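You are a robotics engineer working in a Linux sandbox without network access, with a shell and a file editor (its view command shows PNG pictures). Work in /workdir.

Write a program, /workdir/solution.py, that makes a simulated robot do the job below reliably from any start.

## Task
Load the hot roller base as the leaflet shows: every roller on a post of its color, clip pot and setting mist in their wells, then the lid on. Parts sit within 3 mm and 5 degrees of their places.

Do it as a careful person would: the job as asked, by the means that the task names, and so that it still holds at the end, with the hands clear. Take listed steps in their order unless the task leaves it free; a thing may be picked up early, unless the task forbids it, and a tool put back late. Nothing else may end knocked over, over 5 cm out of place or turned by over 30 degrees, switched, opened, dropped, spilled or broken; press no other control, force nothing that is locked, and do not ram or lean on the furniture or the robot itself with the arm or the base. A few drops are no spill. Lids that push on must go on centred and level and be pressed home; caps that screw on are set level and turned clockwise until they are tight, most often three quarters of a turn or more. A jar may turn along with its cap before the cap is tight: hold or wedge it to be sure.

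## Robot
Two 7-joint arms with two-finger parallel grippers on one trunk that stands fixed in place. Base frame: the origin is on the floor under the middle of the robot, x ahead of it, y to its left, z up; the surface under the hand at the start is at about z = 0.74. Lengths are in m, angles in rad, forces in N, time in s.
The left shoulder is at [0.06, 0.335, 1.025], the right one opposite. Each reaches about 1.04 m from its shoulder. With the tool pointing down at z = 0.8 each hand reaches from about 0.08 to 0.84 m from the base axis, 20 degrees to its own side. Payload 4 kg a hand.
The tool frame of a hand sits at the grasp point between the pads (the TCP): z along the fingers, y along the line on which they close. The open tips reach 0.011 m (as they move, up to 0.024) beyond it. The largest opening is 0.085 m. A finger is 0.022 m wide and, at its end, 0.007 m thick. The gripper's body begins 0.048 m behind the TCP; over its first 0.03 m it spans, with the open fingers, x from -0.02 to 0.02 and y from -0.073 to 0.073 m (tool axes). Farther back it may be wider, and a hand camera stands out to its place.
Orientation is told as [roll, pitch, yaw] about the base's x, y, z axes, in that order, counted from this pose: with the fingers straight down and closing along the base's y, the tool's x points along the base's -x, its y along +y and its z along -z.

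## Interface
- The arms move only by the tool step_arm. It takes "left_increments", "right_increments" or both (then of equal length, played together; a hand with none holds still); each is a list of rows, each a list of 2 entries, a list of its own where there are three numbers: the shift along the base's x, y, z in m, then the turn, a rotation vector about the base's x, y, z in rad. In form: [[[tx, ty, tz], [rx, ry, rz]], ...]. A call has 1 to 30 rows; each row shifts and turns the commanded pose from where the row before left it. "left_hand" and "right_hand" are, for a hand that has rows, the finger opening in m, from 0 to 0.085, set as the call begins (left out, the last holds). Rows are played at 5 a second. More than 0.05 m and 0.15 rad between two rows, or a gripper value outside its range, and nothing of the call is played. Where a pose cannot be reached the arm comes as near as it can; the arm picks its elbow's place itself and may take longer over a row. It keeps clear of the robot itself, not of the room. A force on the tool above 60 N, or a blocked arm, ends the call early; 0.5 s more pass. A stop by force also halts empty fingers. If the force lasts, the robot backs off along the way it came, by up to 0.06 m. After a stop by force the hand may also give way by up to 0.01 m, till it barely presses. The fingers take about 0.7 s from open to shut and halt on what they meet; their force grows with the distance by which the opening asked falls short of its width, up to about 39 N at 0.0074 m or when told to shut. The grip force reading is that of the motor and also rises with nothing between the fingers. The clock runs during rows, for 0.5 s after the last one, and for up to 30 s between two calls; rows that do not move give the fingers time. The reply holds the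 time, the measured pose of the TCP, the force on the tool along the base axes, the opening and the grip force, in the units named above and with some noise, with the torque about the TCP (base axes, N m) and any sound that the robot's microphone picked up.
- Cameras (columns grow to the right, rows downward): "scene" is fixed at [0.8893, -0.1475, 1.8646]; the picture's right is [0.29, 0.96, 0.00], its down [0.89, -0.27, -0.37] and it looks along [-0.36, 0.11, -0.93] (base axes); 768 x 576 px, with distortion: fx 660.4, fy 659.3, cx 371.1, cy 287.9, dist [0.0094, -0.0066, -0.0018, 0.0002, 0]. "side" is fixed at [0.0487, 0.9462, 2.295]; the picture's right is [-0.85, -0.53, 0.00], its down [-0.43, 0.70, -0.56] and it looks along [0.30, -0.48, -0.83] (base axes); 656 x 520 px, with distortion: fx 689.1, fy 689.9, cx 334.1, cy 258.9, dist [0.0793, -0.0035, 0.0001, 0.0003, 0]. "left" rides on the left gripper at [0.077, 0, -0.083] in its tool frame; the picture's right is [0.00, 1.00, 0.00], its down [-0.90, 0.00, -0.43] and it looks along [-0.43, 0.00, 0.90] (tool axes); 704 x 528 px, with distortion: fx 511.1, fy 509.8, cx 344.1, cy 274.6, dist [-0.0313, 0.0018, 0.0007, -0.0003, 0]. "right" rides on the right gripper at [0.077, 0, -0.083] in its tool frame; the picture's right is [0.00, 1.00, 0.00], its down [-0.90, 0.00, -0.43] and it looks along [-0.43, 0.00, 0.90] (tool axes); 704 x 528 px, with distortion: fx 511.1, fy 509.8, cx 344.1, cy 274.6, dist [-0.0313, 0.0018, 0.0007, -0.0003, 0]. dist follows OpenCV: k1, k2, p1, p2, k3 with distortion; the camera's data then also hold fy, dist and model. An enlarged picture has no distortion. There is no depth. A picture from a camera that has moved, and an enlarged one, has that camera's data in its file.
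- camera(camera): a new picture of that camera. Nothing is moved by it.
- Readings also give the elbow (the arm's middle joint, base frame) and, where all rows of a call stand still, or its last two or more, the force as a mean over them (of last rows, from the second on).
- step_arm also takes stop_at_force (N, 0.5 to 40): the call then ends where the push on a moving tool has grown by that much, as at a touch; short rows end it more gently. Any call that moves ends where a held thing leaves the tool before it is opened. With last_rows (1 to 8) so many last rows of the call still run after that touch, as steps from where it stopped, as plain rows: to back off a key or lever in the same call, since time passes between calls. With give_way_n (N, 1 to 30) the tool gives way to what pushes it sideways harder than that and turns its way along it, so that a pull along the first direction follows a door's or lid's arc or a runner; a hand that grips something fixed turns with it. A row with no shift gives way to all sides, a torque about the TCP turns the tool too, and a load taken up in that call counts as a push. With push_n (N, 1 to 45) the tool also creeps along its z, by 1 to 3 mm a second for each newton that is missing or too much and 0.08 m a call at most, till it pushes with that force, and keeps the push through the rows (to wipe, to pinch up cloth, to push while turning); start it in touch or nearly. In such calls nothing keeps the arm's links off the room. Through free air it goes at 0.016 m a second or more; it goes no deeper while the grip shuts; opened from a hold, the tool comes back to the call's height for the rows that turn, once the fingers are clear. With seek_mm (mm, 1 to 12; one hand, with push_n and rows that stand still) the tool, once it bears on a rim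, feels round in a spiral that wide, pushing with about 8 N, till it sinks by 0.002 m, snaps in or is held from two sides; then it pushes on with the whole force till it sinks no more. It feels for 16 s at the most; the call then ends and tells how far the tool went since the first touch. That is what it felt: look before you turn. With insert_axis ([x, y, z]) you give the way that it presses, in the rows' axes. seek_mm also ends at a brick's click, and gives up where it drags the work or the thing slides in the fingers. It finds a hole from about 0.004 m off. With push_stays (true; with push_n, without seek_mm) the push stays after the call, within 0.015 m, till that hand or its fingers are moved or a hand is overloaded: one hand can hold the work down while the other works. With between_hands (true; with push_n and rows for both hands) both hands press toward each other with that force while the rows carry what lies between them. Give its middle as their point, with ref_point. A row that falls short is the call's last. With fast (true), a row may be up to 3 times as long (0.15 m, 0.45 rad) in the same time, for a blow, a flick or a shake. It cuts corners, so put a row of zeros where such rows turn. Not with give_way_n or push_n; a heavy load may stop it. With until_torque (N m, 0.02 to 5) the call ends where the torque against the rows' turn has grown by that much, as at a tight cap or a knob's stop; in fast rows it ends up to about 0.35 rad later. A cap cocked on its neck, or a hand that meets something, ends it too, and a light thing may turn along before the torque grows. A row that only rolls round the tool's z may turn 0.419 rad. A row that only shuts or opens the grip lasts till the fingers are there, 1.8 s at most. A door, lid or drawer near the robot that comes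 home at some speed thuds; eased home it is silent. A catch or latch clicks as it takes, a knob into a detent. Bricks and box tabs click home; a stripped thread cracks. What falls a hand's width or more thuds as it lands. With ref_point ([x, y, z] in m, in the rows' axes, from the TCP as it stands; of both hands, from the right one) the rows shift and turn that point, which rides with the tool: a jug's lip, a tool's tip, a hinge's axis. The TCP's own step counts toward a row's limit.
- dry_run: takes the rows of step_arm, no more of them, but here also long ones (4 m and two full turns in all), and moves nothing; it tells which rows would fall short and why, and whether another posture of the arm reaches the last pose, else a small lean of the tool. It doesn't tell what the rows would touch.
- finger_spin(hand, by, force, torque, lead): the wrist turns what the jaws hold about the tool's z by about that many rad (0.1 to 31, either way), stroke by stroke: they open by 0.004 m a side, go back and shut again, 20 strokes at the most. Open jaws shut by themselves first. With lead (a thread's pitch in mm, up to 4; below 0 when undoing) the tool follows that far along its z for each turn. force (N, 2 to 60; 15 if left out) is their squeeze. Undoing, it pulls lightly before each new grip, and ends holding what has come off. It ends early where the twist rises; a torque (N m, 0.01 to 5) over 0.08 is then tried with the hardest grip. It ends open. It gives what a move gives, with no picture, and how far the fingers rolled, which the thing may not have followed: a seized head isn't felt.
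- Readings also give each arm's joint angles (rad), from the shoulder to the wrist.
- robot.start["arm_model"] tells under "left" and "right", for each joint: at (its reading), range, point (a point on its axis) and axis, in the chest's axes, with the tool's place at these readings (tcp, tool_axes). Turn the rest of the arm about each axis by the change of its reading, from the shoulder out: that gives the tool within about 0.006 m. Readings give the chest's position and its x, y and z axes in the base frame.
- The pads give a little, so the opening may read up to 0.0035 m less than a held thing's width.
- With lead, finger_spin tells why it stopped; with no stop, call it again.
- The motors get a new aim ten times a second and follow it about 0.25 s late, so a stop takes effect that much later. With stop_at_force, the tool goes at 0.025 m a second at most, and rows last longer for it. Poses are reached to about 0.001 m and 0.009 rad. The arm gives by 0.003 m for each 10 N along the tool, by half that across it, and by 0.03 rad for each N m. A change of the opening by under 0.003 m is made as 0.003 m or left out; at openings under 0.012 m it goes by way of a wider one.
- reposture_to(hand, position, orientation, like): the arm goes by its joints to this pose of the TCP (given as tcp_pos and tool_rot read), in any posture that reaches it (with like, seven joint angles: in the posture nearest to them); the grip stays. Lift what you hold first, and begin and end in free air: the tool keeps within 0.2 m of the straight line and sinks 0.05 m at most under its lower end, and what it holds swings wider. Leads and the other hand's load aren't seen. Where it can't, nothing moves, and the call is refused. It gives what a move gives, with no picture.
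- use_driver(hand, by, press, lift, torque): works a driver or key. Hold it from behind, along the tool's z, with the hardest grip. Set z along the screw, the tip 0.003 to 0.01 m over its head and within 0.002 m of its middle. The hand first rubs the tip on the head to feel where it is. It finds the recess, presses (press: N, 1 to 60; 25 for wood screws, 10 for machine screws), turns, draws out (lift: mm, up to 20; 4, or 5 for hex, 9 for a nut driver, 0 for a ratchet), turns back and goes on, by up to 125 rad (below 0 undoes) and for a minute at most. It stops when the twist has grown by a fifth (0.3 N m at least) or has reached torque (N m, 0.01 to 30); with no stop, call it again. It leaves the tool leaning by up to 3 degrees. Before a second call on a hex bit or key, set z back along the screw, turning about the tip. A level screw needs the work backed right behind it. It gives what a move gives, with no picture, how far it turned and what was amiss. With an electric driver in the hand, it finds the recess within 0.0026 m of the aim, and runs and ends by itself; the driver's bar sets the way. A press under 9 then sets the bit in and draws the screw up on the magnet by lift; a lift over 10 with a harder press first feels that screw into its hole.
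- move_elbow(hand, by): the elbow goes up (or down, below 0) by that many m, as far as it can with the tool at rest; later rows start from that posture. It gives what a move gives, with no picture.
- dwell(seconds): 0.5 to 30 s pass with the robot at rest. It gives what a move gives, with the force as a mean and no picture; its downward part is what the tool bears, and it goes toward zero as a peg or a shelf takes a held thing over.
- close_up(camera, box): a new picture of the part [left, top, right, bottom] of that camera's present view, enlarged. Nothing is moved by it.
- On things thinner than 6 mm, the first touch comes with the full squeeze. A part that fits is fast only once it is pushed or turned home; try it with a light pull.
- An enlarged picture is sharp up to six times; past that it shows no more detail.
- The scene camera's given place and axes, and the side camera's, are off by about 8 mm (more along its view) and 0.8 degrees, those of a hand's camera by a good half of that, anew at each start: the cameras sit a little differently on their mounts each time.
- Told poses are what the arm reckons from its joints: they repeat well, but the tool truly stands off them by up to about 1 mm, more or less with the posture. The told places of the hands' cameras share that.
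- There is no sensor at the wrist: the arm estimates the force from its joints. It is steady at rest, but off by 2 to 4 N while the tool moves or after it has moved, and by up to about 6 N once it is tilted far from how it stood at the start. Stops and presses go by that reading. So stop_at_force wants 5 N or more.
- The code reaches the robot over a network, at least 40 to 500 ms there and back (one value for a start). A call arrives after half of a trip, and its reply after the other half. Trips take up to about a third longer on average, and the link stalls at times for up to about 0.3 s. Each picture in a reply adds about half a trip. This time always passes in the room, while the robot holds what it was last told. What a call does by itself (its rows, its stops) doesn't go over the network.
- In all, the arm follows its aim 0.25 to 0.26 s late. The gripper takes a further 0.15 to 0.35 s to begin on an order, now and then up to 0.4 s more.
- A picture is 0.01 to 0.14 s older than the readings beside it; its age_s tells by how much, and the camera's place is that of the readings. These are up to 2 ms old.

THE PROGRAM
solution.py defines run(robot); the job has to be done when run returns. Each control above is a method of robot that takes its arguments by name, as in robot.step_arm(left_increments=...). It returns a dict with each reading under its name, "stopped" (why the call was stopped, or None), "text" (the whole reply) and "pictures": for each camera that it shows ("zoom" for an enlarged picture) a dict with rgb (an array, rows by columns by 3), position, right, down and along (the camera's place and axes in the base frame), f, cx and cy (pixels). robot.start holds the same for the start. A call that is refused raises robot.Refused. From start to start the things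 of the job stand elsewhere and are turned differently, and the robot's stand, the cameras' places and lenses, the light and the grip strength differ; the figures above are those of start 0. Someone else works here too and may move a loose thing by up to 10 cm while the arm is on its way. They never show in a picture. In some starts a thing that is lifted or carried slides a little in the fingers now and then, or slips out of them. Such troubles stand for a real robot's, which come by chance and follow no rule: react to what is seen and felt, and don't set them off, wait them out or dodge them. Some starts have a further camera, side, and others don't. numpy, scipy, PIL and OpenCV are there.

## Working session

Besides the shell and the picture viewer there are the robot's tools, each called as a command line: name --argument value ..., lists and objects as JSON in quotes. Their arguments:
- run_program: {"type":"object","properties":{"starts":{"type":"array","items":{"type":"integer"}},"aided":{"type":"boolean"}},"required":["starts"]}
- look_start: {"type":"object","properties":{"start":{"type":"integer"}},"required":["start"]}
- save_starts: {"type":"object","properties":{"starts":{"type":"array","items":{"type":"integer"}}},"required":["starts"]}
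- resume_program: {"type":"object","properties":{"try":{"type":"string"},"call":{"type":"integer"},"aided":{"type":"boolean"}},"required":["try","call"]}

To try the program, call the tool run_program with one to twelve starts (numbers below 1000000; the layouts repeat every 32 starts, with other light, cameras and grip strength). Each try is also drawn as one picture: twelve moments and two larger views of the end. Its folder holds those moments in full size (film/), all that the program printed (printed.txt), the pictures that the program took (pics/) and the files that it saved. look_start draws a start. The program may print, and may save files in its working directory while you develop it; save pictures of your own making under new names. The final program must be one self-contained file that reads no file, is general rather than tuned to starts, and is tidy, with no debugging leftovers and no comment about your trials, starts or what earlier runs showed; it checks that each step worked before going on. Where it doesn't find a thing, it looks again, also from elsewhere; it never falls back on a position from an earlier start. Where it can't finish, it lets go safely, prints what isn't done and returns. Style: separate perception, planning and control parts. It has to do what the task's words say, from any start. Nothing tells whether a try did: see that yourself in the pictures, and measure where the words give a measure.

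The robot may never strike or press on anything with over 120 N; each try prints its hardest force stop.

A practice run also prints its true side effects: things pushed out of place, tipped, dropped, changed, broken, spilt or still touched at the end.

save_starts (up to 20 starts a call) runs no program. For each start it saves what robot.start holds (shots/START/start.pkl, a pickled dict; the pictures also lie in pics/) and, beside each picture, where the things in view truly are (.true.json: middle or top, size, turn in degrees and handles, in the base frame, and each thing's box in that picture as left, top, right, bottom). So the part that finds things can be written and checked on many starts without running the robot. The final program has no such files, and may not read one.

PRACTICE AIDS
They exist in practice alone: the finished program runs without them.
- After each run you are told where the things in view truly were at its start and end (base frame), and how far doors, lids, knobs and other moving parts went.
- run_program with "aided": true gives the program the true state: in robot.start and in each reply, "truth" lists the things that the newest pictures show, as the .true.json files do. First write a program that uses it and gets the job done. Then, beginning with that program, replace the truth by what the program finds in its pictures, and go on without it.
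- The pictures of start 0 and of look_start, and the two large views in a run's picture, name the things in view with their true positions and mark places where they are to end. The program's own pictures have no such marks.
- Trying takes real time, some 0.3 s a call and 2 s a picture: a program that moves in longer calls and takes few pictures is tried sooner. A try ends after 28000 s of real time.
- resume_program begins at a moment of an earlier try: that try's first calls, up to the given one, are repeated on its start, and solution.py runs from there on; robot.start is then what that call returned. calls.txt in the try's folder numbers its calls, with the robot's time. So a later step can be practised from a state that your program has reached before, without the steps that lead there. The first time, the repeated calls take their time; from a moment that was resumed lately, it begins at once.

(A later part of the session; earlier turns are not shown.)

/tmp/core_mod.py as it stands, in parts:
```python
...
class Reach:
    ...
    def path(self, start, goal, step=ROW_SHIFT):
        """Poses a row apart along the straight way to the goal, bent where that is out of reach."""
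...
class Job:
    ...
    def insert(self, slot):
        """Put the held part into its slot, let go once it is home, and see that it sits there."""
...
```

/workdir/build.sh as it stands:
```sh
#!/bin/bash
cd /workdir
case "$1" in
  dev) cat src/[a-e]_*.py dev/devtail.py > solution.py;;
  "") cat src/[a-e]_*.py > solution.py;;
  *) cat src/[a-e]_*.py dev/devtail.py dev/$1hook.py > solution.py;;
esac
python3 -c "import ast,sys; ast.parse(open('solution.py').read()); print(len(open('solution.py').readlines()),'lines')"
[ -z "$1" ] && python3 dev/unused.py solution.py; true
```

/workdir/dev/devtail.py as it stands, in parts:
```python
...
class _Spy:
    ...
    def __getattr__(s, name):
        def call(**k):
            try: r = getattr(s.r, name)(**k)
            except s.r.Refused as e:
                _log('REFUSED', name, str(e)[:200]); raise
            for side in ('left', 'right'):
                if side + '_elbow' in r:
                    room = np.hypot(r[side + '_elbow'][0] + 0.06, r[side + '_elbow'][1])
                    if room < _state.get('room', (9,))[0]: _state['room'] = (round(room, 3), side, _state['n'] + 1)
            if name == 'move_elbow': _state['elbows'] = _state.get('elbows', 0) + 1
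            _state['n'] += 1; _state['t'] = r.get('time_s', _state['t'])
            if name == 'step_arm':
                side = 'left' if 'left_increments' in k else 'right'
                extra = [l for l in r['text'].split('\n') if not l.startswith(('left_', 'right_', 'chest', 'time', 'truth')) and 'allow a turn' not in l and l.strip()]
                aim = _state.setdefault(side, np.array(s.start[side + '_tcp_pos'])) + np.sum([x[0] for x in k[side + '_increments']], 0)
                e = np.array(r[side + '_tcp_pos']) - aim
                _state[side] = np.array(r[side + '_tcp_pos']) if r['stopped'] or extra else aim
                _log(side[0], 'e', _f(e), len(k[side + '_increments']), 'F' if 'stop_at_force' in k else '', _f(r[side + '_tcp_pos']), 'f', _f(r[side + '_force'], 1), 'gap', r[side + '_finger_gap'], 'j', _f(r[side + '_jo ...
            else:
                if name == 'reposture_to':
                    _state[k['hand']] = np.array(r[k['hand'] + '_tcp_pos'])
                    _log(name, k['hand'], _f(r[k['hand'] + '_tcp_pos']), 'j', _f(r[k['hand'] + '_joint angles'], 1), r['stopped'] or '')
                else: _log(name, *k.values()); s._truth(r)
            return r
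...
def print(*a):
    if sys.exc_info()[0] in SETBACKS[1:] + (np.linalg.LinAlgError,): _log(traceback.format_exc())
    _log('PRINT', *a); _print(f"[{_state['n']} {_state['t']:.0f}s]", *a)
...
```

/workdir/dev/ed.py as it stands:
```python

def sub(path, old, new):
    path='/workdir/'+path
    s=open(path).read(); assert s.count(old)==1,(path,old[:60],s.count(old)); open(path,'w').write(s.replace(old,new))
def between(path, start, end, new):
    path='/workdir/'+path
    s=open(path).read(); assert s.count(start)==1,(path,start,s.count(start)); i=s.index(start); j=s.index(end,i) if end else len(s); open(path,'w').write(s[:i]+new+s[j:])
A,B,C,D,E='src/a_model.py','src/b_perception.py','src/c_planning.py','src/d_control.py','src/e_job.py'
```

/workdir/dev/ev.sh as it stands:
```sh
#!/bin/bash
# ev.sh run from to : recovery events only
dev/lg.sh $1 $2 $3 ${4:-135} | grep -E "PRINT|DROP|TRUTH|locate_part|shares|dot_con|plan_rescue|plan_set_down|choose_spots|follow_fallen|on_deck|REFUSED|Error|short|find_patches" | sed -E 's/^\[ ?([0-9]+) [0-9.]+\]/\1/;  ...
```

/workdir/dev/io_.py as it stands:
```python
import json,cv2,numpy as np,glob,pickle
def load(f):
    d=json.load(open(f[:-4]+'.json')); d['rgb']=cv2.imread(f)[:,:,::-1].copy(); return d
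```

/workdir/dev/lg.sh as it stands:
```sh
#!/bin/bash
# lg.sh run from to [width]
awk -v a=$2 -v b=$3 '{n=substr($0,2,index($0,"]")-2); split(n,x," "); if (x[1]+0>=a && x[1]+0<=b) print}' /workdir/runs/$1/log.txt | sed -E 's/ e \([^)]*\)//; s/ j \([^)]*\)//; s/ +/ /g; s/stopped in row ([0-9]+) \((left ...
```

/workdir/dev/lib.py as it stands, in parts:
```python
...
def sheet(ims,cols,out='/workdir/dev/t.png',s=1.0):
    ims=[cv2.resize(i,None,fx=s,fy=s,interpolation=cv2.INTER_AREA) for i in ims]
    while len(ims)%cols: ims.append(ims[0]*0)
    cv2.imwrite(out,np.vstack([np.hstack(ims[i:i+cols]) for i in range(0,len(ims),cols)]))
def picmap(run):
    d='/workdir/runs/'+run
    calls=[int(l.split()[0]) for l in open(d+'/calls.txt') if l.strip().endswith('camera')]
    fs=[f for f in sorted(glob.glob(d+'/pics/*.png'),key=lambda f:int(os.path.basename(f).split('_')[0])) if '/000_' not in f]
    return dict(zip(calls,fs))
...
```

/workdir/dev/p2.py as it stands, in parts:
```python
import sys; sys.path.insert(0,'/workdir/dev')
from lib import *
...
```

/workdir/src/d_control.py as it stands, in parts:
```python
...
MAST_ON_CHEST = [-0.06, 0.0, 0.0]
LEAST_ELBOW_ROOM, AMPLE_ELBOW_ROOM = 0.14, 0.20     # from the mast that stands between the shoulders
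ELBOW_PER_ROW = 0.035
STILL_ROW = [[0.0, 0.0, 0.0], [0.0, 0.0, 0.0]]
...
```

run_program --starts '[97,96,234,111]' --aided true

```text
start 97: the program ran to its end; ended at 672 s after 448 calls; force stops 0; side effects: none; picture: runs/043_start97/film.png
truly, at the start (base frame, m): hot roller base middle [0.552, 0.052, 0.787], turned 159.0 degrees; large hot roller middle [0.438, 0.401, 0.771], turned 69.0 degrees; large hot roller middle [0.527, 0.444, 0.775], turned -90.0 degrees; large hot roller middle [0.619, 0.328, 0.775], turned 176.0 degrees; large hot roller middle [0.587, 0.502, 0.775], turned -90.0 degrees; medium hot roller middle [0.647, 0.444, 0.775], turned -90.0 degrees; medium hot roller middle [0.527, 0.328, 0.775], turned -90.0 degrees; medium hot roller middle [0.427, 0.537, 0.771], turned -3.0 degrees; medium hot roller middle [0.431, 0.321, 0.771], turned 32.0 degrees; small hot roller middle [0.422, 0.474, 0.771], turned 76.0 degrees; small hot roller middle [0.611, 0.4, 0.775], turned 159.0 degrees; small hot roller middle [0.548, 0.396, 0.775], turned -11.0 degrees; small hot roller middle [0.728, 0.511, 0.775], turned -18.0 degrees; clip pot middle [0.708, 0.435, 0.768], turned 171.0 degrees; setting mist middle [0.604, 0.259, 0.776], turned -115.0 degrees; roller set lid middle [0.559, -0.312, 0.794], turned -3.0 degrees
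truly, at the end (base frame, m): hot roller base middle [0.552, 0.052, 0.787], turned 159.0 degrees; large hot roller middle [0.481, 0.021, 0.817], turned -19.0 degrees; large hot roller middle [0.533, 0.0, 0.817], turned -104.0 degrees; large hot roller middle [0.585, -0.02, 0.817], turned 173.0 degrees; large hot roller middle [0.638, -0.04, 0.817], turned -140.0 degrees; medium hot roller middle [0.657, 0.011, 0.817], turned -174.0 degrees; medium hot roller middle [0.553, 0.052, 0.817], turned -159.0 degrees; medium hot roller middle [0.5, 0.072, 0.817], turned -21.0 degrees; medium hot roller middle [0.604, 0.032, 0.817], turned 46.0 degrees; small hot roller middle [0.625, 0.083, 0.817], turned -13.0 degrees; small hot roller middle [0.573, 0.103, 0.817], turned 113.0 degrees; small hot roller middle [0.52, 0.123, 0.817], turned -58.0 degrees; small hot roller middle [0.676, 0.063, 0.817], turned -72.0 degrees; clip pot middle [0.434, 0.06, 0.798], turned 126.0 degrees; setting mist middle [0.46, 0.126, 0.81], turned -134.0 degrees; roller set lid middle [0.552, 0.052, 0.828], turned -21.0 degrees
[448 672s] The base is loaded and the lid is on.
calls 448 sim 672 cpu 35 room (np.float64(0.141), 'left', 38) elbows 2

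start 96: the program ran to its end; ended at 574 s after 444 calls; force stops 0; side effects: none; picture: runs/043_start96/film.png
truly, at the start (base frame, m): hot roller base middle [0.518, -0.038, 0.787], turned -32.0 degrees; large hot roller middle [0.587, 0.286, 0.775], turned -90.0 degrees; large hot roller middle [0.527, 0.409, 0.775], turned -153.0 degrees; large hot roller middle [0.566, 0.164, 0.771], turned -171.0 degrees; large hot roller middle [0.587, 0.402, 0.775], turned -90.0 degrees; medium hot roller middle [0.647, 0.344, 0.775], turned -90.0 degrees; medium hot roller middle [0.45, 0.213, 0.771], turned 92.0 degrees; medium hot roller middle [0.455, 0.327, 0.771], turned 1.0 degrees; medium hot roller middle [0.587, 0.228, 0.775], turned -90.0 degrees; small hot roller middle [0.57, 0.335, 0.775], turned -34.0 degrees; small hot roller middle [0.647, 0.402, 0.775], turned -90.0 degrees; small hot roller middle [0.435, 0.43, 0.771], turned -164.0 degrees; small hot roller middle [0.683, 0.16, 0.771], turned 33.0 degrees; clip pot middle [0.71, 0.411, 0.768], turned -19.0 degrees; setting mist middle [0.738, 0.208, 0.78], turned 26.0 degrees; roller set lid middle [0.608, -0.381, 0.794], turned -86.0 degrees
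truly, at the end (base frame, m): hot roller base middle [0.518, -0.038, 0.787], turned -32.0 degrees; large hot roller middle [0.453, 0.068, 0.817], turned -79.0 degrees; large hot roller middle [0.595, -0.022, 0.817], turned 164.0 degrees; large hot roller middle [0.548, 0.008, 0.817], turned 169.0 degrees; large hot roller middle [0.501, 0.038, 0.817], turned -147.0 degrees; medium hot roller middle [0.518, -0.037, 0.817], turned -111.0 degrees; medium hot roller middle [0.471, -0.008, 0.817], turned -2.0 degrees; medium hot roller middle [0.424, 0.023, 0.817], turned -14.0 degrees; medium hot roller middle [0.566, -0.068, 0.817], turned -57.0 degrees; small hot roller middle [0.394, -0.024, 0.817], turned -122.0 degrees; small hot roller middle [0.536, -0.115, 0.817], turned 178.0 degrees; small hot roller middle [0.441, -0.054, 0.817], turned 59.0 degrees; small hot roller middle [0.489, -0.084, 0.817], turned 24.0 degrees; clip pot middle [0.632, -0.07, 0.798], turned -61.0 degrees; setting mist middle [0.594, -0.13, 0.81], turned -5.0 degrees; roller set lid middle [0.517, -0.038, 0.828], turned -32.0 degrees
[444 574s] The base is loaded and the lid is on.
calls 444 sim 574 cpu 31 room (np.float64(0.127), 'left', 36) elbows 4

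start 234: the program ran to its end; ended at 593 s after 457 calls; force stops 0; side effects: none; picture: runs/043_start234/film.png
truly, at the start (base frame, m): hot roller base middle [0.525, 0.015, 0.787], turned 161.0 degrees; large hot roller middle [0.588, 0.293, 0.775], turned -160.0 degrees; large hot roller middle [0.421, 0.272, 0.771], turned -107.0 degrees; large hot roller middle [0.58, 0.205, 0.771], turned 164.0 degrees; large hot roller middle [0.587, 0.452, 0.775], turned -90.0 degrees; medium hot roller middle [0.647, 0.394, 0.775], turned -90.0 degrees; medium hot roller middle [0.563, 0.386, 0.775], turned -91.0 degrees; medium hot roller middle [0.527, 0.452, 0.775], turned -90.0 degrees; medium hot roller middle [0.51, 0.352, 0.775], turned -53.0 degrees; small hot roller middle [0.445, 0.41, 0.771], turned -156.0 degrees; small hot roller middle [0.654, 0.293, 0.775], turned -8.0 degrees; small hot roller middle [0.474, 0.458, 0.771], turned -173.0 degrees; small hot roller middle [0.71, 0.256, 0.775], turned 4.0 degrees; clip pot middle [0.725, 0.375, 0.768], turned 93.0 degrees; setting mist middle [0.643, 0.456, 0.78], turned -123.0 degrees; roller set lid middle [0.6, -0.313, 0.794], turned -81.0 degrees
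truly, at the end (base frame, m): hot roller base middle [0.525, 0.015, 0.787], turned 161.0 degrees; large hot roller middle [0.56, -0.056, 0.817], turned 166.0 degrees; large hot roller middle [0.454, -0.02, 0.817], turned 171.0 degrees; large hot roller middle [0.613, -0.074, 0.817], turned 138.0 degrees; large hot roller middle [0.507, -0.038, 0.817], turned -147.0 degrees; medium hot roller middle [0.631, -0.022, 0.817], turned 167.0 degrees; medium hot roller middle [0.471, 0.033, 0.817], turned -174.0 degrees; medium hot roller middle [0.577, -0.004, 0.817], turned -172.0 degrees; medium hot roller middle [0.524, 0.014, 0.817], turned -124.0 degrees; small hot roller middle [0.489, 0.085, 0.817], turned 83.0 degrees; small hot roller middle [0.596, 0.049, 0.817], turned -68.0 degrees; small hot roller middle [0.543, 0.067, 0.817], turned 142.0 degrees; small hot roller middle [0.648, 0.031, 0.817], turned -56.0 degrees; clip pot middle [0.406, 0.019, 0.798], turned 47.0 degrees; setting mist middle [0.429, 0.085, 0.81], turned -169.0 degrees; roller set lid middle [0.525, 0.015, 0.828], turned -18.0 degrees
[211 273s] the medium roller: it slipped out of the fingers; trying again
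[457 593s] The base is loaded and the lid is on.
calls 457 sim 593 cpu 33 room (np.float64(0.147), 'left', 38) elbows 3

start 111: the program ran to its end; ended at 680 s after 443 calls; force stops 0; side effects: none; picture: runs/043_start111/film.png
truly, at the start (base frame, m): hot roller base middle [0.557, -0.141, 0.787], turned 6.0 degrees; large hot roller middle [0.558, 0.282, 0.775], turned 82.0 degrees; large hot roller middle [0.452, 0.231, 0.771], turned 45.0 degrees; large hot roller middle [0.616, 0.115, 0.771], turned 87.0 degrees; large hot roller middle [0.47, 0.31, 0.771], turned -94.0 degrees; medium hot roller middle [0.647, 0.294, 0.775], turned -90.0 degrees; medium hot roller middle [0.514, 0.186, 0.775], turned -60.0 degrees; medium hot roller middle [0.52, 0.37, 0.775], turned -51.0 degrees; medium hot roller middle [0.587, 0.178, 0.775], turned -90.0 degrees; small hot roller middle [0.458, 0.377, 0.771], turned -152.0 degrees; small hot roller middle [0.731, 0.193, 0.775], turned 46.0 degrees; small hot roller middle [0.582, 0.337, 0.775], turned -58.0 degrees; small hot roller middle [0.706, 0.105, 0.771], turned 121.0 degrees; clip pot middle [0.713, 0.315, 0.768], turned -90.0 degrees; setting mist middle [0.639, 0.24, 0.78], turned -157.0 degrees; roller set lid middle [0.539, -0.438, 0.794], turned -151.0 degrees
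truly, at the end (base frame, m): hot roller base middle [0.557, -0.141, 0.787], turned 6.0 degrees; large hot roller middle [0.552, -0.087, 0.817], turned 59.0 degrees; large hot roller middle [0.44, -0.099, 0.817], turned -2.0 degrees; large hot roller middle [0.607, -0.082, 0.817], turned 71.0 degrees; large hot roller middle [0.496, -0.093, 0.817], turned -144.0 degrees; medium hot roller middle [0.502, -0.148, 0.817], turned -74.0 degrees; medium hot roller middle [0.613, -0.136, 0.817], turned -103.0 degrees; medium hot roller middle [0.446, -0.154, 0.817], turned -102.0 degrees; medium hot roller middle [0.557, -0.142, 0.817], turned -117.0 degrees; small hot roller middle [0.452, -0.208, 0.817], turned 112.0 degrees; small hot roller middle [0.618, -0.191, 0.817], turned 7.0 degrees; small hot roller middle [0.507, -0.202, 0.817], turned -109.0 degrees; small hot roller middle [0.563, -0.196, 0.817], turned 94.0 degrees; clip pot middle [0.667, -0.096, 0.798], turned -94.0 degrees; setting mist middle [0.674, -0.166, 0.81], turned -162.0 degrees; roller set lid middle [0.557, -0.142, 0.828], turned -174.0 degrees
[443 680s] The base is loaded and the lid is on.
calls 443 sim 680 cpu 35 room (np.float64(0.184), 'left', 406) elbows 0
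```

```bash
cd /workdir; f(){ awk -v a=$2 -v b=$3 '{n=substr($0,2,index($0,"]")-2); split(n,x," "); if (x[1]+0>=a && x[1]+0<=b) print}' runs/$1/log.txt | grep -E "REFUSED|reposture_to|\] [lr] |PRINT|elbow" | sed -E 's/ e \([^)]*\)//; s/ f \([^)]*\)//' | cut -c1-130; echo; }; f 043_start96 26 44; f 043_start97 30 44; f 043_start234 30 44; grep -c elbow runs/043*/log.txt;  python3 dev/judge.py 043 2>&1 | tail
```

```text
[ 27   55.9] l 8  (511.0 -63.8 1007.3) gap 0.0852 j (0.3 0.8 -0.7 1.1 0.4 1.4 0.6)  
[ 28   57.1] l 3  (515.7 -77.9 987.8) gap 0.0852 j (0.4 0.8 -0.7 0.9 0.5 1.4 0.8)  
[ 30   59.2] l 7  (503.0 58.9 966.1) gap 0.0852 j (-0.6 0.8 -1.2 1.9 0.1 0.5 1.0)  
[ 32   61.5] l 8  (497.3 -19.8 988.9) gap 0.0852 j (0.5 0.4 -0.2 1.7 0.2 0.7 -0.1)  
[ 34   63.6] l 7  (560.7 -38.1 987.5) gap 0.0852 j (0.6 0.8 -0.0 0.9 0.1 1.4 -0.7)  
[ 36   65.7] l 7  (429.8 -74.4 965.3) gap 0.0852 j (1.6 0.7 0.6 1.5 0.5 1.0 -1.7)  
[ 37   67.2] move_elbow left 0.15
[ 38   68.1] move_elbow left 0.15
[ 39   69.0] move_elbow left 0.15
[ 41   73.0] l 3  (442.9 -2.2 986.4) gap 0.0852 j (1.3 0.5 0.3 1.8 0.8 0.9 -1.8)  
[ 42   74.1] l 3  (456.8 70.8 1008.1) gap 0.0852 j (1.2 0.3 0.3 1.9 0.8 0.8 -1.7)  
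[ 43   75.5] l 4  (476.5 178.3 1040.6) gap 0.0852 j (0.9 0.1 0.3 2.0 0.6 0.8 -1.2)  
[ 44   77.5] l 6  (510.5 357.4 1094.2) gap 0.0852 j (0.6 0.0 0.7 1.8 -0.0 0.9 0.0)  

[ 31   64.9] l 7  (523.4 145.0 965.9) gap 0.0852 j (-0.8 0.7 -1.2 1.9 -0.1 0.5 1.2)  
[ 33   67.6] l 7  (531.1 67.1 989.2) gap 0.0852 j (0.4 0.3 -0.1 1.8 0.1 0.6 -0.0)  
[ 35   70.1] l 7  (587.4 60.7 986.4) gap 0.0852 j (0.6 0.6 0.1 1.2 0.0 1.2 -0.6)  
[ 36   71.2] l 2  (597.0 58.3 988.1) gap 0.0852 j (0.5 0.7 0.1 1.0 -0.0 1.3 -0.6)  
[ 38   73.7] l 7  (473.4 2.0 965.4) gap 0.0852 j (1.6 0.7 0.8 1.6 0.4 0.9 -1.7)  
[ 39   75.8] move_elbow left 0.15
[ 41   80.2] l 3  (480.4 73.9 991.7) gap 0.0852 j (1.1 0.4 0.2 1.8 0.8 0.9 -1.8)  
[ 42   81.7] l 4  (491.9 180.3 1030.1) gap 0.0852 j (0.8 0.1 0.1 2.0 0.7 0.8 -1.4)  
[ 43   84.2] l 6  (509.0 358.0 1094.1) gap 0.0852 j (0.1 0.0 0.2 1.8 -0.0 0.9 0.0)  

[ 31   59.0] l 7  (501.9 107.0 965.1) gap 0.0852 j (-0.7 0.7 -1.2 1.9 -0.0 0.4 1.1)  
[ 33   61.2] l 7  (502.3 28.2 988.0) gap 0.0852 j (0.5 0.3 -0.1 1.8 0.1 0.6 -0.1)  
[ 35   63.3] l 7  (557.5 15.7 987.2) gap 0.0852 j (0.6 0.6 0.0 1.2 0.1 1.2 -0.6)  
[ 36   64.3] l 2  (566.7 14.4 986.8) gap 0.0852 j (0.6 0.7 0.1 1.1 0.0 1.3 -0.7)  
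[ 38   66.6] l 8  (439.0 -32.2 965.6) gap 0.0852 j (1.6 0.7 0.6 1.6 0.5 1.0 -1.8)  
[ 39   67.7] move_elbow left 0.15
[ 40   68.9] move_elbow left 0.15
[ 41   69.7] move_elbow left 0.15
[ 43   73.7] l 3  (451.6 39.7 988.8) gap 0.0852 j (1.3 0.4 0.3 1.8 0.8 0.9 -1.8)  
[ 44   74.9] l 3  (464.4 110.7 1012.0) gap 0.0852 j (1.2 0.2 0.3 2.0 0.7 0.8 -1.6)  

runs/043_start111/log.txt:0
runs/043_start234/log.txt:3
runs/043_start96/log.txt:4
runs/043_start97/log.txt:2
200 slots 14 worst part 1.7 mm lid 2.0 mm (plain 2.2) 0 deg
201 slots 14 worst part 1.1 mm lid 0.9 mm (plain 1.0) 0 deg
202 slots 14 worst part 1.1 mm lid 1.8 mm (plain 2.0) 0 deg
203 slots 14 worst part 1.3 mm lid 0.7 mm (plain 1.0) 0 deg
204 slots 14 worst part 1.1 mm lid 0.8 mm (plain 1.0) -1 deg
205 slots 14 worst part 0.7 mm lid 2.3 mm (plain 2.0) 0 deg
206 slots 14 worst part 0.9 mm lid 0.6 mm (plain 1.0) 0 deg
207 slots 14 worst part 1.0 mm lid 0.5 mm (plain 0.0) 0 deg
208 slots 14 worst part 1.1 mm lid 0.2 mm (plain 0.0) 0 deg
209 slots 14 worst part 1.0 mm lid 0.7 mm (plain 1.0) 0 deg
```

```bash
cd /workdir; cat > /tmp/e.py <<'E'
import sys; sys.path.insert(0,'/workdir/dev')
from ed import *
sub(D,"ELBOW_PER_ROW = 0.035","ELBOW_PER_ROW = 0.04")
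sub(D,"= 0.14, 0.20 ","= 0.16, 0.22 ")
sub('dev/devtail.py',"(round(room, 3), side","(round(float(room), 3), side")
E
python3 /tmp/e.py; ./build.sh drop
```

```text
2580 lines
```

run_program --starts '[74,96,107,150]' --aided true

```text
start 74: the program ran to its end; ended at 1238 s after 586 calls; force stops 0; side effects: none; picture: runs/044_start74/film.png
truly, at the start (base frame, m): hot roller base middle [0.525, 0.015, 0.787], turned 161.0 degrees; large hot roller middle [0.588, 0.293, 0.775], turned -160.0 degrees; large hot roller middle [0.421, 0.272, 0.771], turned -107.0 degrees; large hot roller middle [0.58, 0.205, 0.771], turned 164.0 degrees; large hot roller middle [0.587, 0.452, 0.775], turned -90.0 degrees; medium hot roller middle [0.647, 0.394, 0.775], turned -90.0 degrees; medium hot roller middle [0.563, 0.386, 0.775], turned -91.0 degrees; medium hot roller middle [0.527, 0.452, 0.775], turned -90.0 degrees; medium hot roller middle [0.51, 0.352, 0.775], turned -53.0 degrees; small hot roller middle [0.445, 0.41, 0.771], turned -156.0 degrees; small hot roller middle [0.654, 0.293, 0.775], turned -8.0 degrees; small hot roller middle [0.474, 0.458, 0.771], turned -173.0 degrees; small hot roller middle [0.71, 0.256, 0.775], turned 4.0 degrees; clip pot middle [0.725, 0.375, 0.768], turned 93.0 degrees; setting mist middle [0.643, 0.456, 0.78], turned -123.0 degrees; roller set lid middle [0.6, -0.313, 0.794], turned -81.0 degrees
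truly, at the end (base frame, m): hot roller base middle [0.525, 0.015, 0.787], turned 161.0 degrees; large hot roller middle [0.561, -0.055, 0.817], turned -10.0 degrees; large hot roller middle [0.454, -0.02, 0.817], turned 116.0 degrees; large hot roller middle [0.613, -0.074, 0.817], turned 141.0 degrees; large hot roller middle [0.507, -0.038, 0.817], turned -147.0 degrees; medium hot roller middle [0.631, -0.022, 0.817], turned 165.0 degrees; medium hot roller middle [0.524, 0.014, 0.817], turned -167.0 degrees; medium hot roller middle [0.577, -0.004, 0.817], turned -172.0 degrees; medium hot roller middle [0.472, 0.033, 0.817], turned -121.0 degrees; small hot roller middle [0.445, 0.41, 0.771], turned -156.0 degrees; small hot roller middle [0.601, -0.02, 0.798], turned -16.0 degrees; small hot roller middle [0.474, 0.458, 0.771], turned -173.0 degrees; small hot roller middle [0.649, 0.031, 0.817], turned -51.0 degrees; clip pot middle [0.725, 0.375, 0.768], turned 93.0 degrees; setting mist middle [0.643, 0.456, 0.78], turned -123.0 degrees; roller set lid middle [0.6, -0.313, 0.794], turned -81.0 degrees
[91 158s] the large roller: DROPPED; trying again
[210 391s] the large roller: DROPPED; trying again
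[416 743s] the small roller: DROPPED; trying again
[433 787s] the small roller: the hand cannot get at a part; trying again
[448 831s] the small roller: the hand cannot get at a part; trying again
[463 875s] the small roller: the hand cannot get at a part; trying again
[478 920s] the small roller: the hand cannot get at a part; trying again
[493 964s] the small roller: the hand cannot get at a part; trying again
[508 1009s] the small roller: the hand cannot get at a part; trying again
[523 1054s] the small roller: the hand cannot get at a part; trying again
[538 1098s] the small roller: the hand cannot get at a part; trying again
[553 1142s] the small roller: the hand cannot get at a part; trying again
[568 1186s] the small roller: the hand cannot get at a part; trying again
[583 1230s] the small roller: the hand cannot get at a part; trying again
[583 1230s] Giving up: the small roller did not work out.
[584 1238s] Not done: 3 x small roller, 1 x clip pot, 1 x setting mist, lid
calls 584 sim 1238 cpu 159 room (0.166, 'left', 41) elbows 4

start 96: the program ran to its end; ended at 952 s after 400 calls; force stops 0; side effects: none; picture: runs/044_start96/film.png
truly, at the start (base frame, m): hot roller base middle [0.518, -0.038, 0.787], turned -32.0 degrees; large hot roller middle [0.587, 0.286, 0.775], turned -90.0 degrees; large hot roller middle [0.527, 0.409, 0.775], turned -153.0 degrees; large hot roller middle [0.566, 0.164, 0.771], turned -171.0 degrees; large hot roller middle [0.587, 0.402, 0.775], turned -90.0 degrees; medium hot roller middle [0.647, 0.344, 0.775], turned -90.0 degrees; medium hot roller middle [0.45, 0.213, 0.771], turned 92.0 degrees; medium hot roller middle [0.455, 0.327, 0.771], turned 1.0 degrees; medium hot roller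 middle [0.587, 0.228, 0.775], turned -90.0 degrees; small hot roller middle [0.57, 0.335, 0.775], turned -34.0 degrees; small hot roller middle [0.647, 0.402, 0.775], turned -90.0 degrees; small hot roller middle [0.435, 0.43, 0.771], turned -164.0 degrees; small hot roller middle [0.683, 0.16, 0.771], turned 33.0 degrees; clip pot middle [0.71, 0.411, 0.768], turned -19.0 degrees; setting mist middle [0.738, 0.208, 0.78], turned 26.0 degrees; roller set lid middle [0.608, -0.381, 0.794], turned -86.0 degrees
truly, at the end (base frame, m): hot roller base middle [0.518, -0.038, 0.787], turned -32.0 degrees; large hot roller middle [0.587, 0.286, 0.775], turned -90.0 degrees; large hot roller middle [0.546, 0.468, 0.758], turned 93.0 degrees; large hot roller middle [0.566, 0.164, 0.771], turned -171.0 degrees; large hot roller middle [0.519, 0.368, 0.775], turned -90.0 degrees; medium hot roller middle [0.647, 0.344, 0.775], turned -90.0 degrees; medium hot roller middle [0.45, 0.213, 0.771], turned 92.0 degrees; medium hot roller middle [0.455, 0.327, 0.771], turned 1.0 degrees; medium hot roller middle [0.587, 0.228, 0.775], turned -90.0 degrees; small hot roller middle [0.57, 0.335, 0.775], turned -34.0 degrees; small hot roller middle [0.647, 0.402, 0.775], turned -90.0 degrees; small hot roller middle [0.435, 0.43, 0.771], turned -164.0 degrees; small hot roller middle [0.683, 0.16, 0.771], turned 33.0 degrees; clip pot middle [0.71, 0.411, 0.768], turned -19.0 degrees; setting mist middle [0.738, 0.208, 0.78], turned 26.0 degrees; roller set lid middle [0.608, -0.381, 0.794], turned -86.0 degrees
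[67 103s] the large roller: DROPPED; trying again
[93 164s] the large roller: a fallen part has rolled on; trying again
[102 176s] the large roller: the hand cannot get at a part; trying again
[135 243s] the large roller: the hand cannot get at a part; trying again
[168 319s] the large roller: the hand cannot get at a part; trying again
[201 405s] the large roller: the hand cannot get at a part; trying again
[234 491s] the large roller: the hand cannot get at a part; trying again
[267 576s] the large roller: the hand cannot get at a part; trying again
[300 662s] the large roller: the hand cannot get at a part; trying again
[333 748s] the large roller: the hand cannot get at a part; trying again
[366 833s] the large roller: the hand cannot get at a part; trying again
[399 918s] the large roller: the hand cannot get at a part; trying again
[399 918s] Giving up: the large roller did not work out.
[400 952s] Not done: 4 x large roller, 4 x medium roller, 4 x small roller, 1 x clip pot, 1 x setting mist, lid
calls 400 sim 952 cpu 645 room (0.156, 'left', 43) elbows 3

start 107: the program ran to its end; ended at 2119 s after 1091 calls; force stops 0; side effects: none; picture: runs/044_start107/film.png
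truly, at the start (base frame, m): hot roller base middle [0.519, 0.098, 0.787], turned -133.0 degrees; large hot roller middle [0.519, 0.383, 0.775], turned -84.0 degrees; large hot roller middle [0.527, 0.444, 0.775], turned -90.0 degrees; large hot roller middle [0.647, 0.328, 0.775], turned -90.0 degrees; large hot roller middle [0.467, 0.493, 0.771], turned 92.0 degrees; medium hot roller middle [0.657, 0.385, 0.775], turned -105.0 degrees; medium hot roller middle [0.527, 0.328, 0.775], turned -90.0 degrees; medium hot roller middle [0.527, 0.502, 0.775], turned -90.0 degrees; medium hot roller middle [0.581, 0.363, 0.775], turned -9.0 degrees; small hot roller middle [0.446, 0.423, 0.771], turned -175.0 degrees; small hot roller middle [0.644, 0.479, 0.775], turned -93.0 degrees; small hot roller middle [0.443, 0.314, 0.771], turned 171.0 degrees; small hot roller middle [0.741, 0.499, 0.775], turned -123.0 degrees; clip pot middle [0.732, 0.43, 0.768], turned -96.0 degrees; setting mist middle [0.739, 0.342, 0.78], turned -33.0 degrees; roller set lid middle [0.535, -0.274, 0.794], turned -72.0 degrees
truly, at the end (base frame, m): hot roller base middle [0.519, 0.098, 0.787], turned -133.0 degrees; large hot roller middle [0.56, 0.06, 0.817], turned -28.0 degrees; large hot roller middle [0.598, 0.1, 0.817], turned -122.0 degrees; large hot roller middle [0.521, 0.02, 0.817], turned 77.0 degrees; large hot roller middle [0.637, 0.141, 0.817], turned 53.0 degrees; medium hot roller middle [0.557, 0.138, 0.817], turned -144.0 degrees; medium hot roller middle [0.48, 0.057, 0.817], turned -92.0 degrees; medium hot roller middle [0.597, 0.179, 0.817], turned -123.0 degrees; medium hot roller middle [0.52, 0.098, 0.817], turned -16.0 degrees; small hot roller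 middle [0.479, 0.135, 0.817], turned 112.0 degrees; small hot roller middle [0.557, 0.217, 0.817], turned -120.0 degrees; small hot roller middle [0.44, 0.094, 0.817], turned 124.0 degrees; small hot roller middle [0.517, 0.177, 0.817], turned 148.0 degrees; clip pot middle [0.466, -0.007, 0.803], turned -109.0 degrees; setting mist middle [0.739, 0.342, 0.78], turned -33.0 degrees; roller set lid middle [0.535, -0.274, 0.794], turned -72.0 degrees
[146 245s] the large roller: DROPPED; trying again
[345 597s] the small roller: DROPPED; trying again
[496 897s] the small roller: DROPPED; trying again
[640 1209s] the clip pot: DROPPED; trying again
[1083 2113s] Giving up: a clip pot is not to be found.
[1084 2118s] Not done: 1 x clip pot, 1 x setting mist, lid
calls 1084 sim 2118 cpu 216 room (0.164, 'left', 42) elbows 10

start 150: the program ran to its end; ended at 1159 s after 708 calls; force stops 0; side effects: none; picture: runs/044_start150/film.png
truly, at the start (base frame, m): hot roller base middle [0.6, -0.038, 0.787], turned -167.0 degrees; large hot roller middle [0.484, 0.216, 0.771], turned 103.0 degrees; large hot roller middle [0.489, 0.295, 0.771], turned 135.0 degrees; large hot roller middle [0.697, 0.178, 0.775], turned -90.0 degrees; large hot roller middle [0.64, 0.245, 0.775], turned 106.0 degrees; medium hot roller middle [0.697, 0.294, 0.775], turned -90.0 degrees; medium hot roller middle [0.638, 0.188, 0.775], turned 11.0 degrees; medium hot roller middle [0.633, 0.352, 0.775], turned 144.0 degrees; medium hot roller middle [0.561, 0.371, 0.775], turned -15.0 degrees; small hot roller middle [0.584, 0.267, 0.775], turned 113.0 degrees; small hot roller middle [0.697, 0.352, 0.775], turned -90.0 degrees; small hot roller middle [0.483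, 0.378, 0.771], turned -101.0 degrees; small hot roller middle [0.697, 0.236, 0.775], turned -90.0 degrees; clip pot middle [0.763, 0.315, 0.768], turned -90.0 degrees; setting mist middle [0.772, 0.213, 0.78], turned 173.0 degrees; roller set lid middle [0.576, -0.4, 0.794], turned -135.0 degrees
truly, at the end (base frame, m): hot roller base middle [0.6, -0.038, 0.787], turned -167.0 degrees; large hot roller middle [0.667, -0.08, 0.817], turned 99.0 degrees; large hot roller middle [0.722, -0.067, 0.817], turned 108.0 degrees; large hot roller middle [0.613, -0.092, 0.817], turned -69.0 degrees; large hot roller middle [0.558, -0.105, 0.817], turned 134.0 degrees; medium hot roller middle [0.654, -0.026, 0.817], turned -168.0 degrees; medium hot roller middle [0.709, -0.014, 0.817], turned -18.0 degrees; medium hot roller middle [0.54, 0.609, 0.759], turned -13.0 degrees; medium hot roller middle [0.6, -0.038, 0.817], turned -54.0 degrees; small hot roller middle [0.584, 0.267, 0.775], turned 113.0 degrees; small hot roller middle [0.697, 0.352, 0.775], turned -90.0 degrees; small hot roller middle [0.483, 0.378, 0.771], turned -101.0 degrees; small hot roller middle [0.697, 0.236, 0.775], turned -90.0 degrees; clip pot middle [0.763, 0.315, 0.768], turned -90.0 degrees; setting mist middle [0.772, 0.213, 0.78], turned 173.0 degrees; roller set lid middle [0.576, -0.4, 0.794], turned -135.0 degrees
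[212 309s] the medium roller: DROPPED; trying again
[330 523s] the medium roller: DROPPED; trying again
[704 1154s] Giving up: a medium roller is not to be found.
[705 1159s] Not done: 1 x medium roller, 4 x small roller, 1 x clip pot, 1 x setting mist, lid
calls 705 sim 1159 cpu 151 room (0.211, 'left', 457) elbows 0
```

```bash
cd /workdir; ./build.sh; dev/ev.sh 044_start96 60 140 | cut -c1-150 | head -70
```

```text
2444 lines
64 T large [0.527, 0.408, 0.902] yaw -153.0 tilt 0
67 DROP large (523.8 408.0 922.8)
67 PRINT the large: DROPPED; trying again
70 T large [0.546, 0.468, 0.758] yaw 93.0 tilt 90
70 find_patches purple (545 469 758)
81 dot_contrast 0.38
81 dot_contrast 0.00
81 shares (0.72 0.00)
81 locate_part large near (545 469 758) -> mid (544.9 467.3 760.1) ax (1.00 0.04 0.05)
88 choose_spots 18 of 979
88 plan_rescue None
88 plan_rescue None
88 choose_spots 18 of 979
88 plan_rescue None
88 plan_rescue None
88 choose_spots 17 of 974
88 plan_set_down (487.5 152.1 805.6) angles (24 -0 0) clear 15.3 ax (0.00 0.00 1.00)
88 plan_rescue (585.9 402.1 803.6) angles (90 -0 0) w 37 clear 9.3 stand 0
93 T large [0.533, 0.375, 0.775] yaw -90.0 tilt 0
93 follow_fallen None
93 PRINT the large: a fallen part has rolled on; trying again
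97 T large [0.519, 0.368, 0.775] yaw -90.0 tilt 0
102 choose_spots 18 of 980
102 plan_rescue None
102 plan_rescue None
102 choose_spots 18 of 980
102 plan_rescue None
102 plan_rescue None
102 PRINT the large: the hand cannot get at a part; trying again
117 find_patches purple (542 465 758)
128 dot_contrast 0.35
128 dot_contrast 0.00
128 shares (0.76 0.00)
128 locate_part large near (542 465 758) -> mid (545.0 467.7 760.0) ax (1.00 0.04 0.03)
135 choose_spots 18 of 930
135 plan_rescue None
135 plan_rescue None
135 choose_spots 18 of 930
135 plan_rescue None
135 plan_rescue None
135 PRINT the large: the hand cannot get at a part; trying again
```

View /workdir/runs/044_start96/film.png

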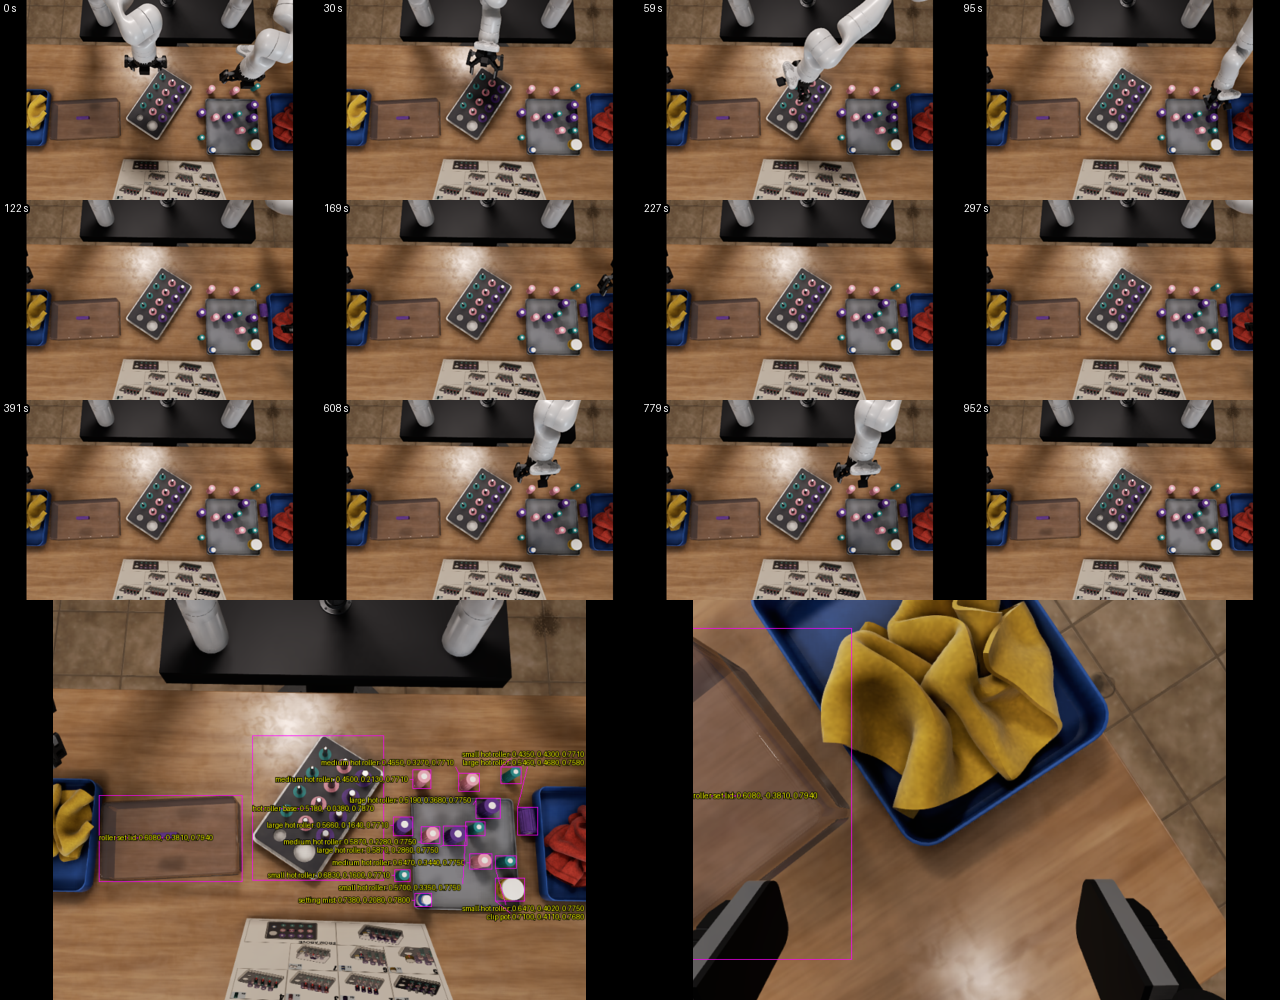

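```bash
cd /workdir; dev/ev.sh 044_start107 636 760 | cut -c1-150 | head -30; echo; dev/ev.sh 044_start150 328 460 | cut -c1-150 | head -30; echo;  dev/ev.sh 044_start74 414 434 | cut -c1-150 | head -30; python3 - <<'E'
import cv2,glob,numpy as np
ims=[]
for s in (107,150,74):
    im=cv2.imread(f'/workdir/runs/044_start{s}/film.png'); 
    fs=sorted(glob.glob(f'/workdir/runs/044_start{s}/film/*')); print(fs[-3:])
E
```

```text
637 T clip pot [0.471, -0.023, 0.9] yaw -104.0 tilt 13
640 DROP clip pot (465.7 -21.7 912.6)
640 PRINT the clip pot: DROPPED; trying again
645 T clip pot [0.466, -0.007, 0.803] yaw -109.0 tilt 16
651 find_patches yellow (490 -16 811)
651 shares (0.46 0.00)
651 locate_part clip pot near (490 -16 811) -> None
692 find_patches yellow (486 -21 811)
702 shares (0.20 0.00)
702 locate_part clip pot near (486 -21 811) -> None
731 find_patches yellow (486 -21 811)
742 shares (0.28 0.00)
742 locate_part clip pot near (486 -21 811) -> None

330 DROP medium (484.4 498.2 929.7)
330 PRINT the medium: DROPPED; trying again
333 T medium [0.54, 0.609, 0.759] yaw -13.0 tilt 89

416 DROP small (599.7 45.2 923.8)
416 PRINT the small: DROPPED; trying again
421 T small [0.601, -0.02, 0.798] yaw -16.0 tilt 90
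427 find_patches teal (608 -20 799)
427 dot_contrast 0.00
427 dot_contrast -0.03
427 shares (0.93 0.00)
427 locate_part small near (608 -20 799) -> mid (602.4 -20.4 800.2) ax (-0.26 -0.97 -0.03)
433 choose_spots 20 of 1296
433 plan_rescue None
433 plan_rescue None
433 choose_spots 20 of 1296
433 plan_rescue None
433 plan_rescue None
433 PRINT the small: the hand cannot get at a part; trying again
['/workdir/runs/044_start107/film/09_1357s.png', '/workdir/runs/044_start107/film/10_1764s.png', '/workdir/runs/044_start107/film/11_2119s.png']
['/workdir/runs/044_start150/film/09_862s.png', '/workdir/runs/044_start150/film/10_1007s.png', '/workdir/runs/044_start150/film/11_1159s.png']
['/workdir/runs/044_start74/film/09_854s.png', '/workdir/runs/044_start74/film/10_1064s.png', '/workdir/runs/044_start74/film/11_1238s.png']
```

```bash
cd /workdir; cat dev/show.py; cat > /tmp/m.py <<'E'
import sys; sys.path.insert(0,'/workdir/dev')
from lib import *
ims=[]
for run,calls in (('044_start107',(645,648,651)),('044_start150',(333,0,0)),('044_start74',(421,424,427))):
    M=picmap(run); ks=sorted(M)
    for c in calls:
        if c==0: 
            im=cv2.imread(sorted(glob.glob(f'/workdir/runs/{run}/film/*'))[-1]); ims.append(cv2.resize(im,(704,528))); continue
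        k=min(ks,key=lambda k:abs(k-c)); ims.append(cv2.imread(M[k]))
sheet(ims,3,s=0.75)
E
python3 /tmp/m.py
```

```text
import sys; sys.path.insert(0,'/workdir/dev')
from lib import *
ims=[]; run=None; S=0.7; cols=3
for a in sys.argv[1:]:
    if a.startswith('s='): S=float(a[2:])
    elif a.startswith('c='): cols=int(a[2:])
    elif '_' in a: run=a; M=picmap(a)
    else:
        im=cv2.imread(M[int(a)]); cv2.putText(im,f'{run}:{a}',(5,22),0,0.8,(0,255,255),2); ims.append(im)
sheet(ims,min(cols,len(ims)),s=S)
```

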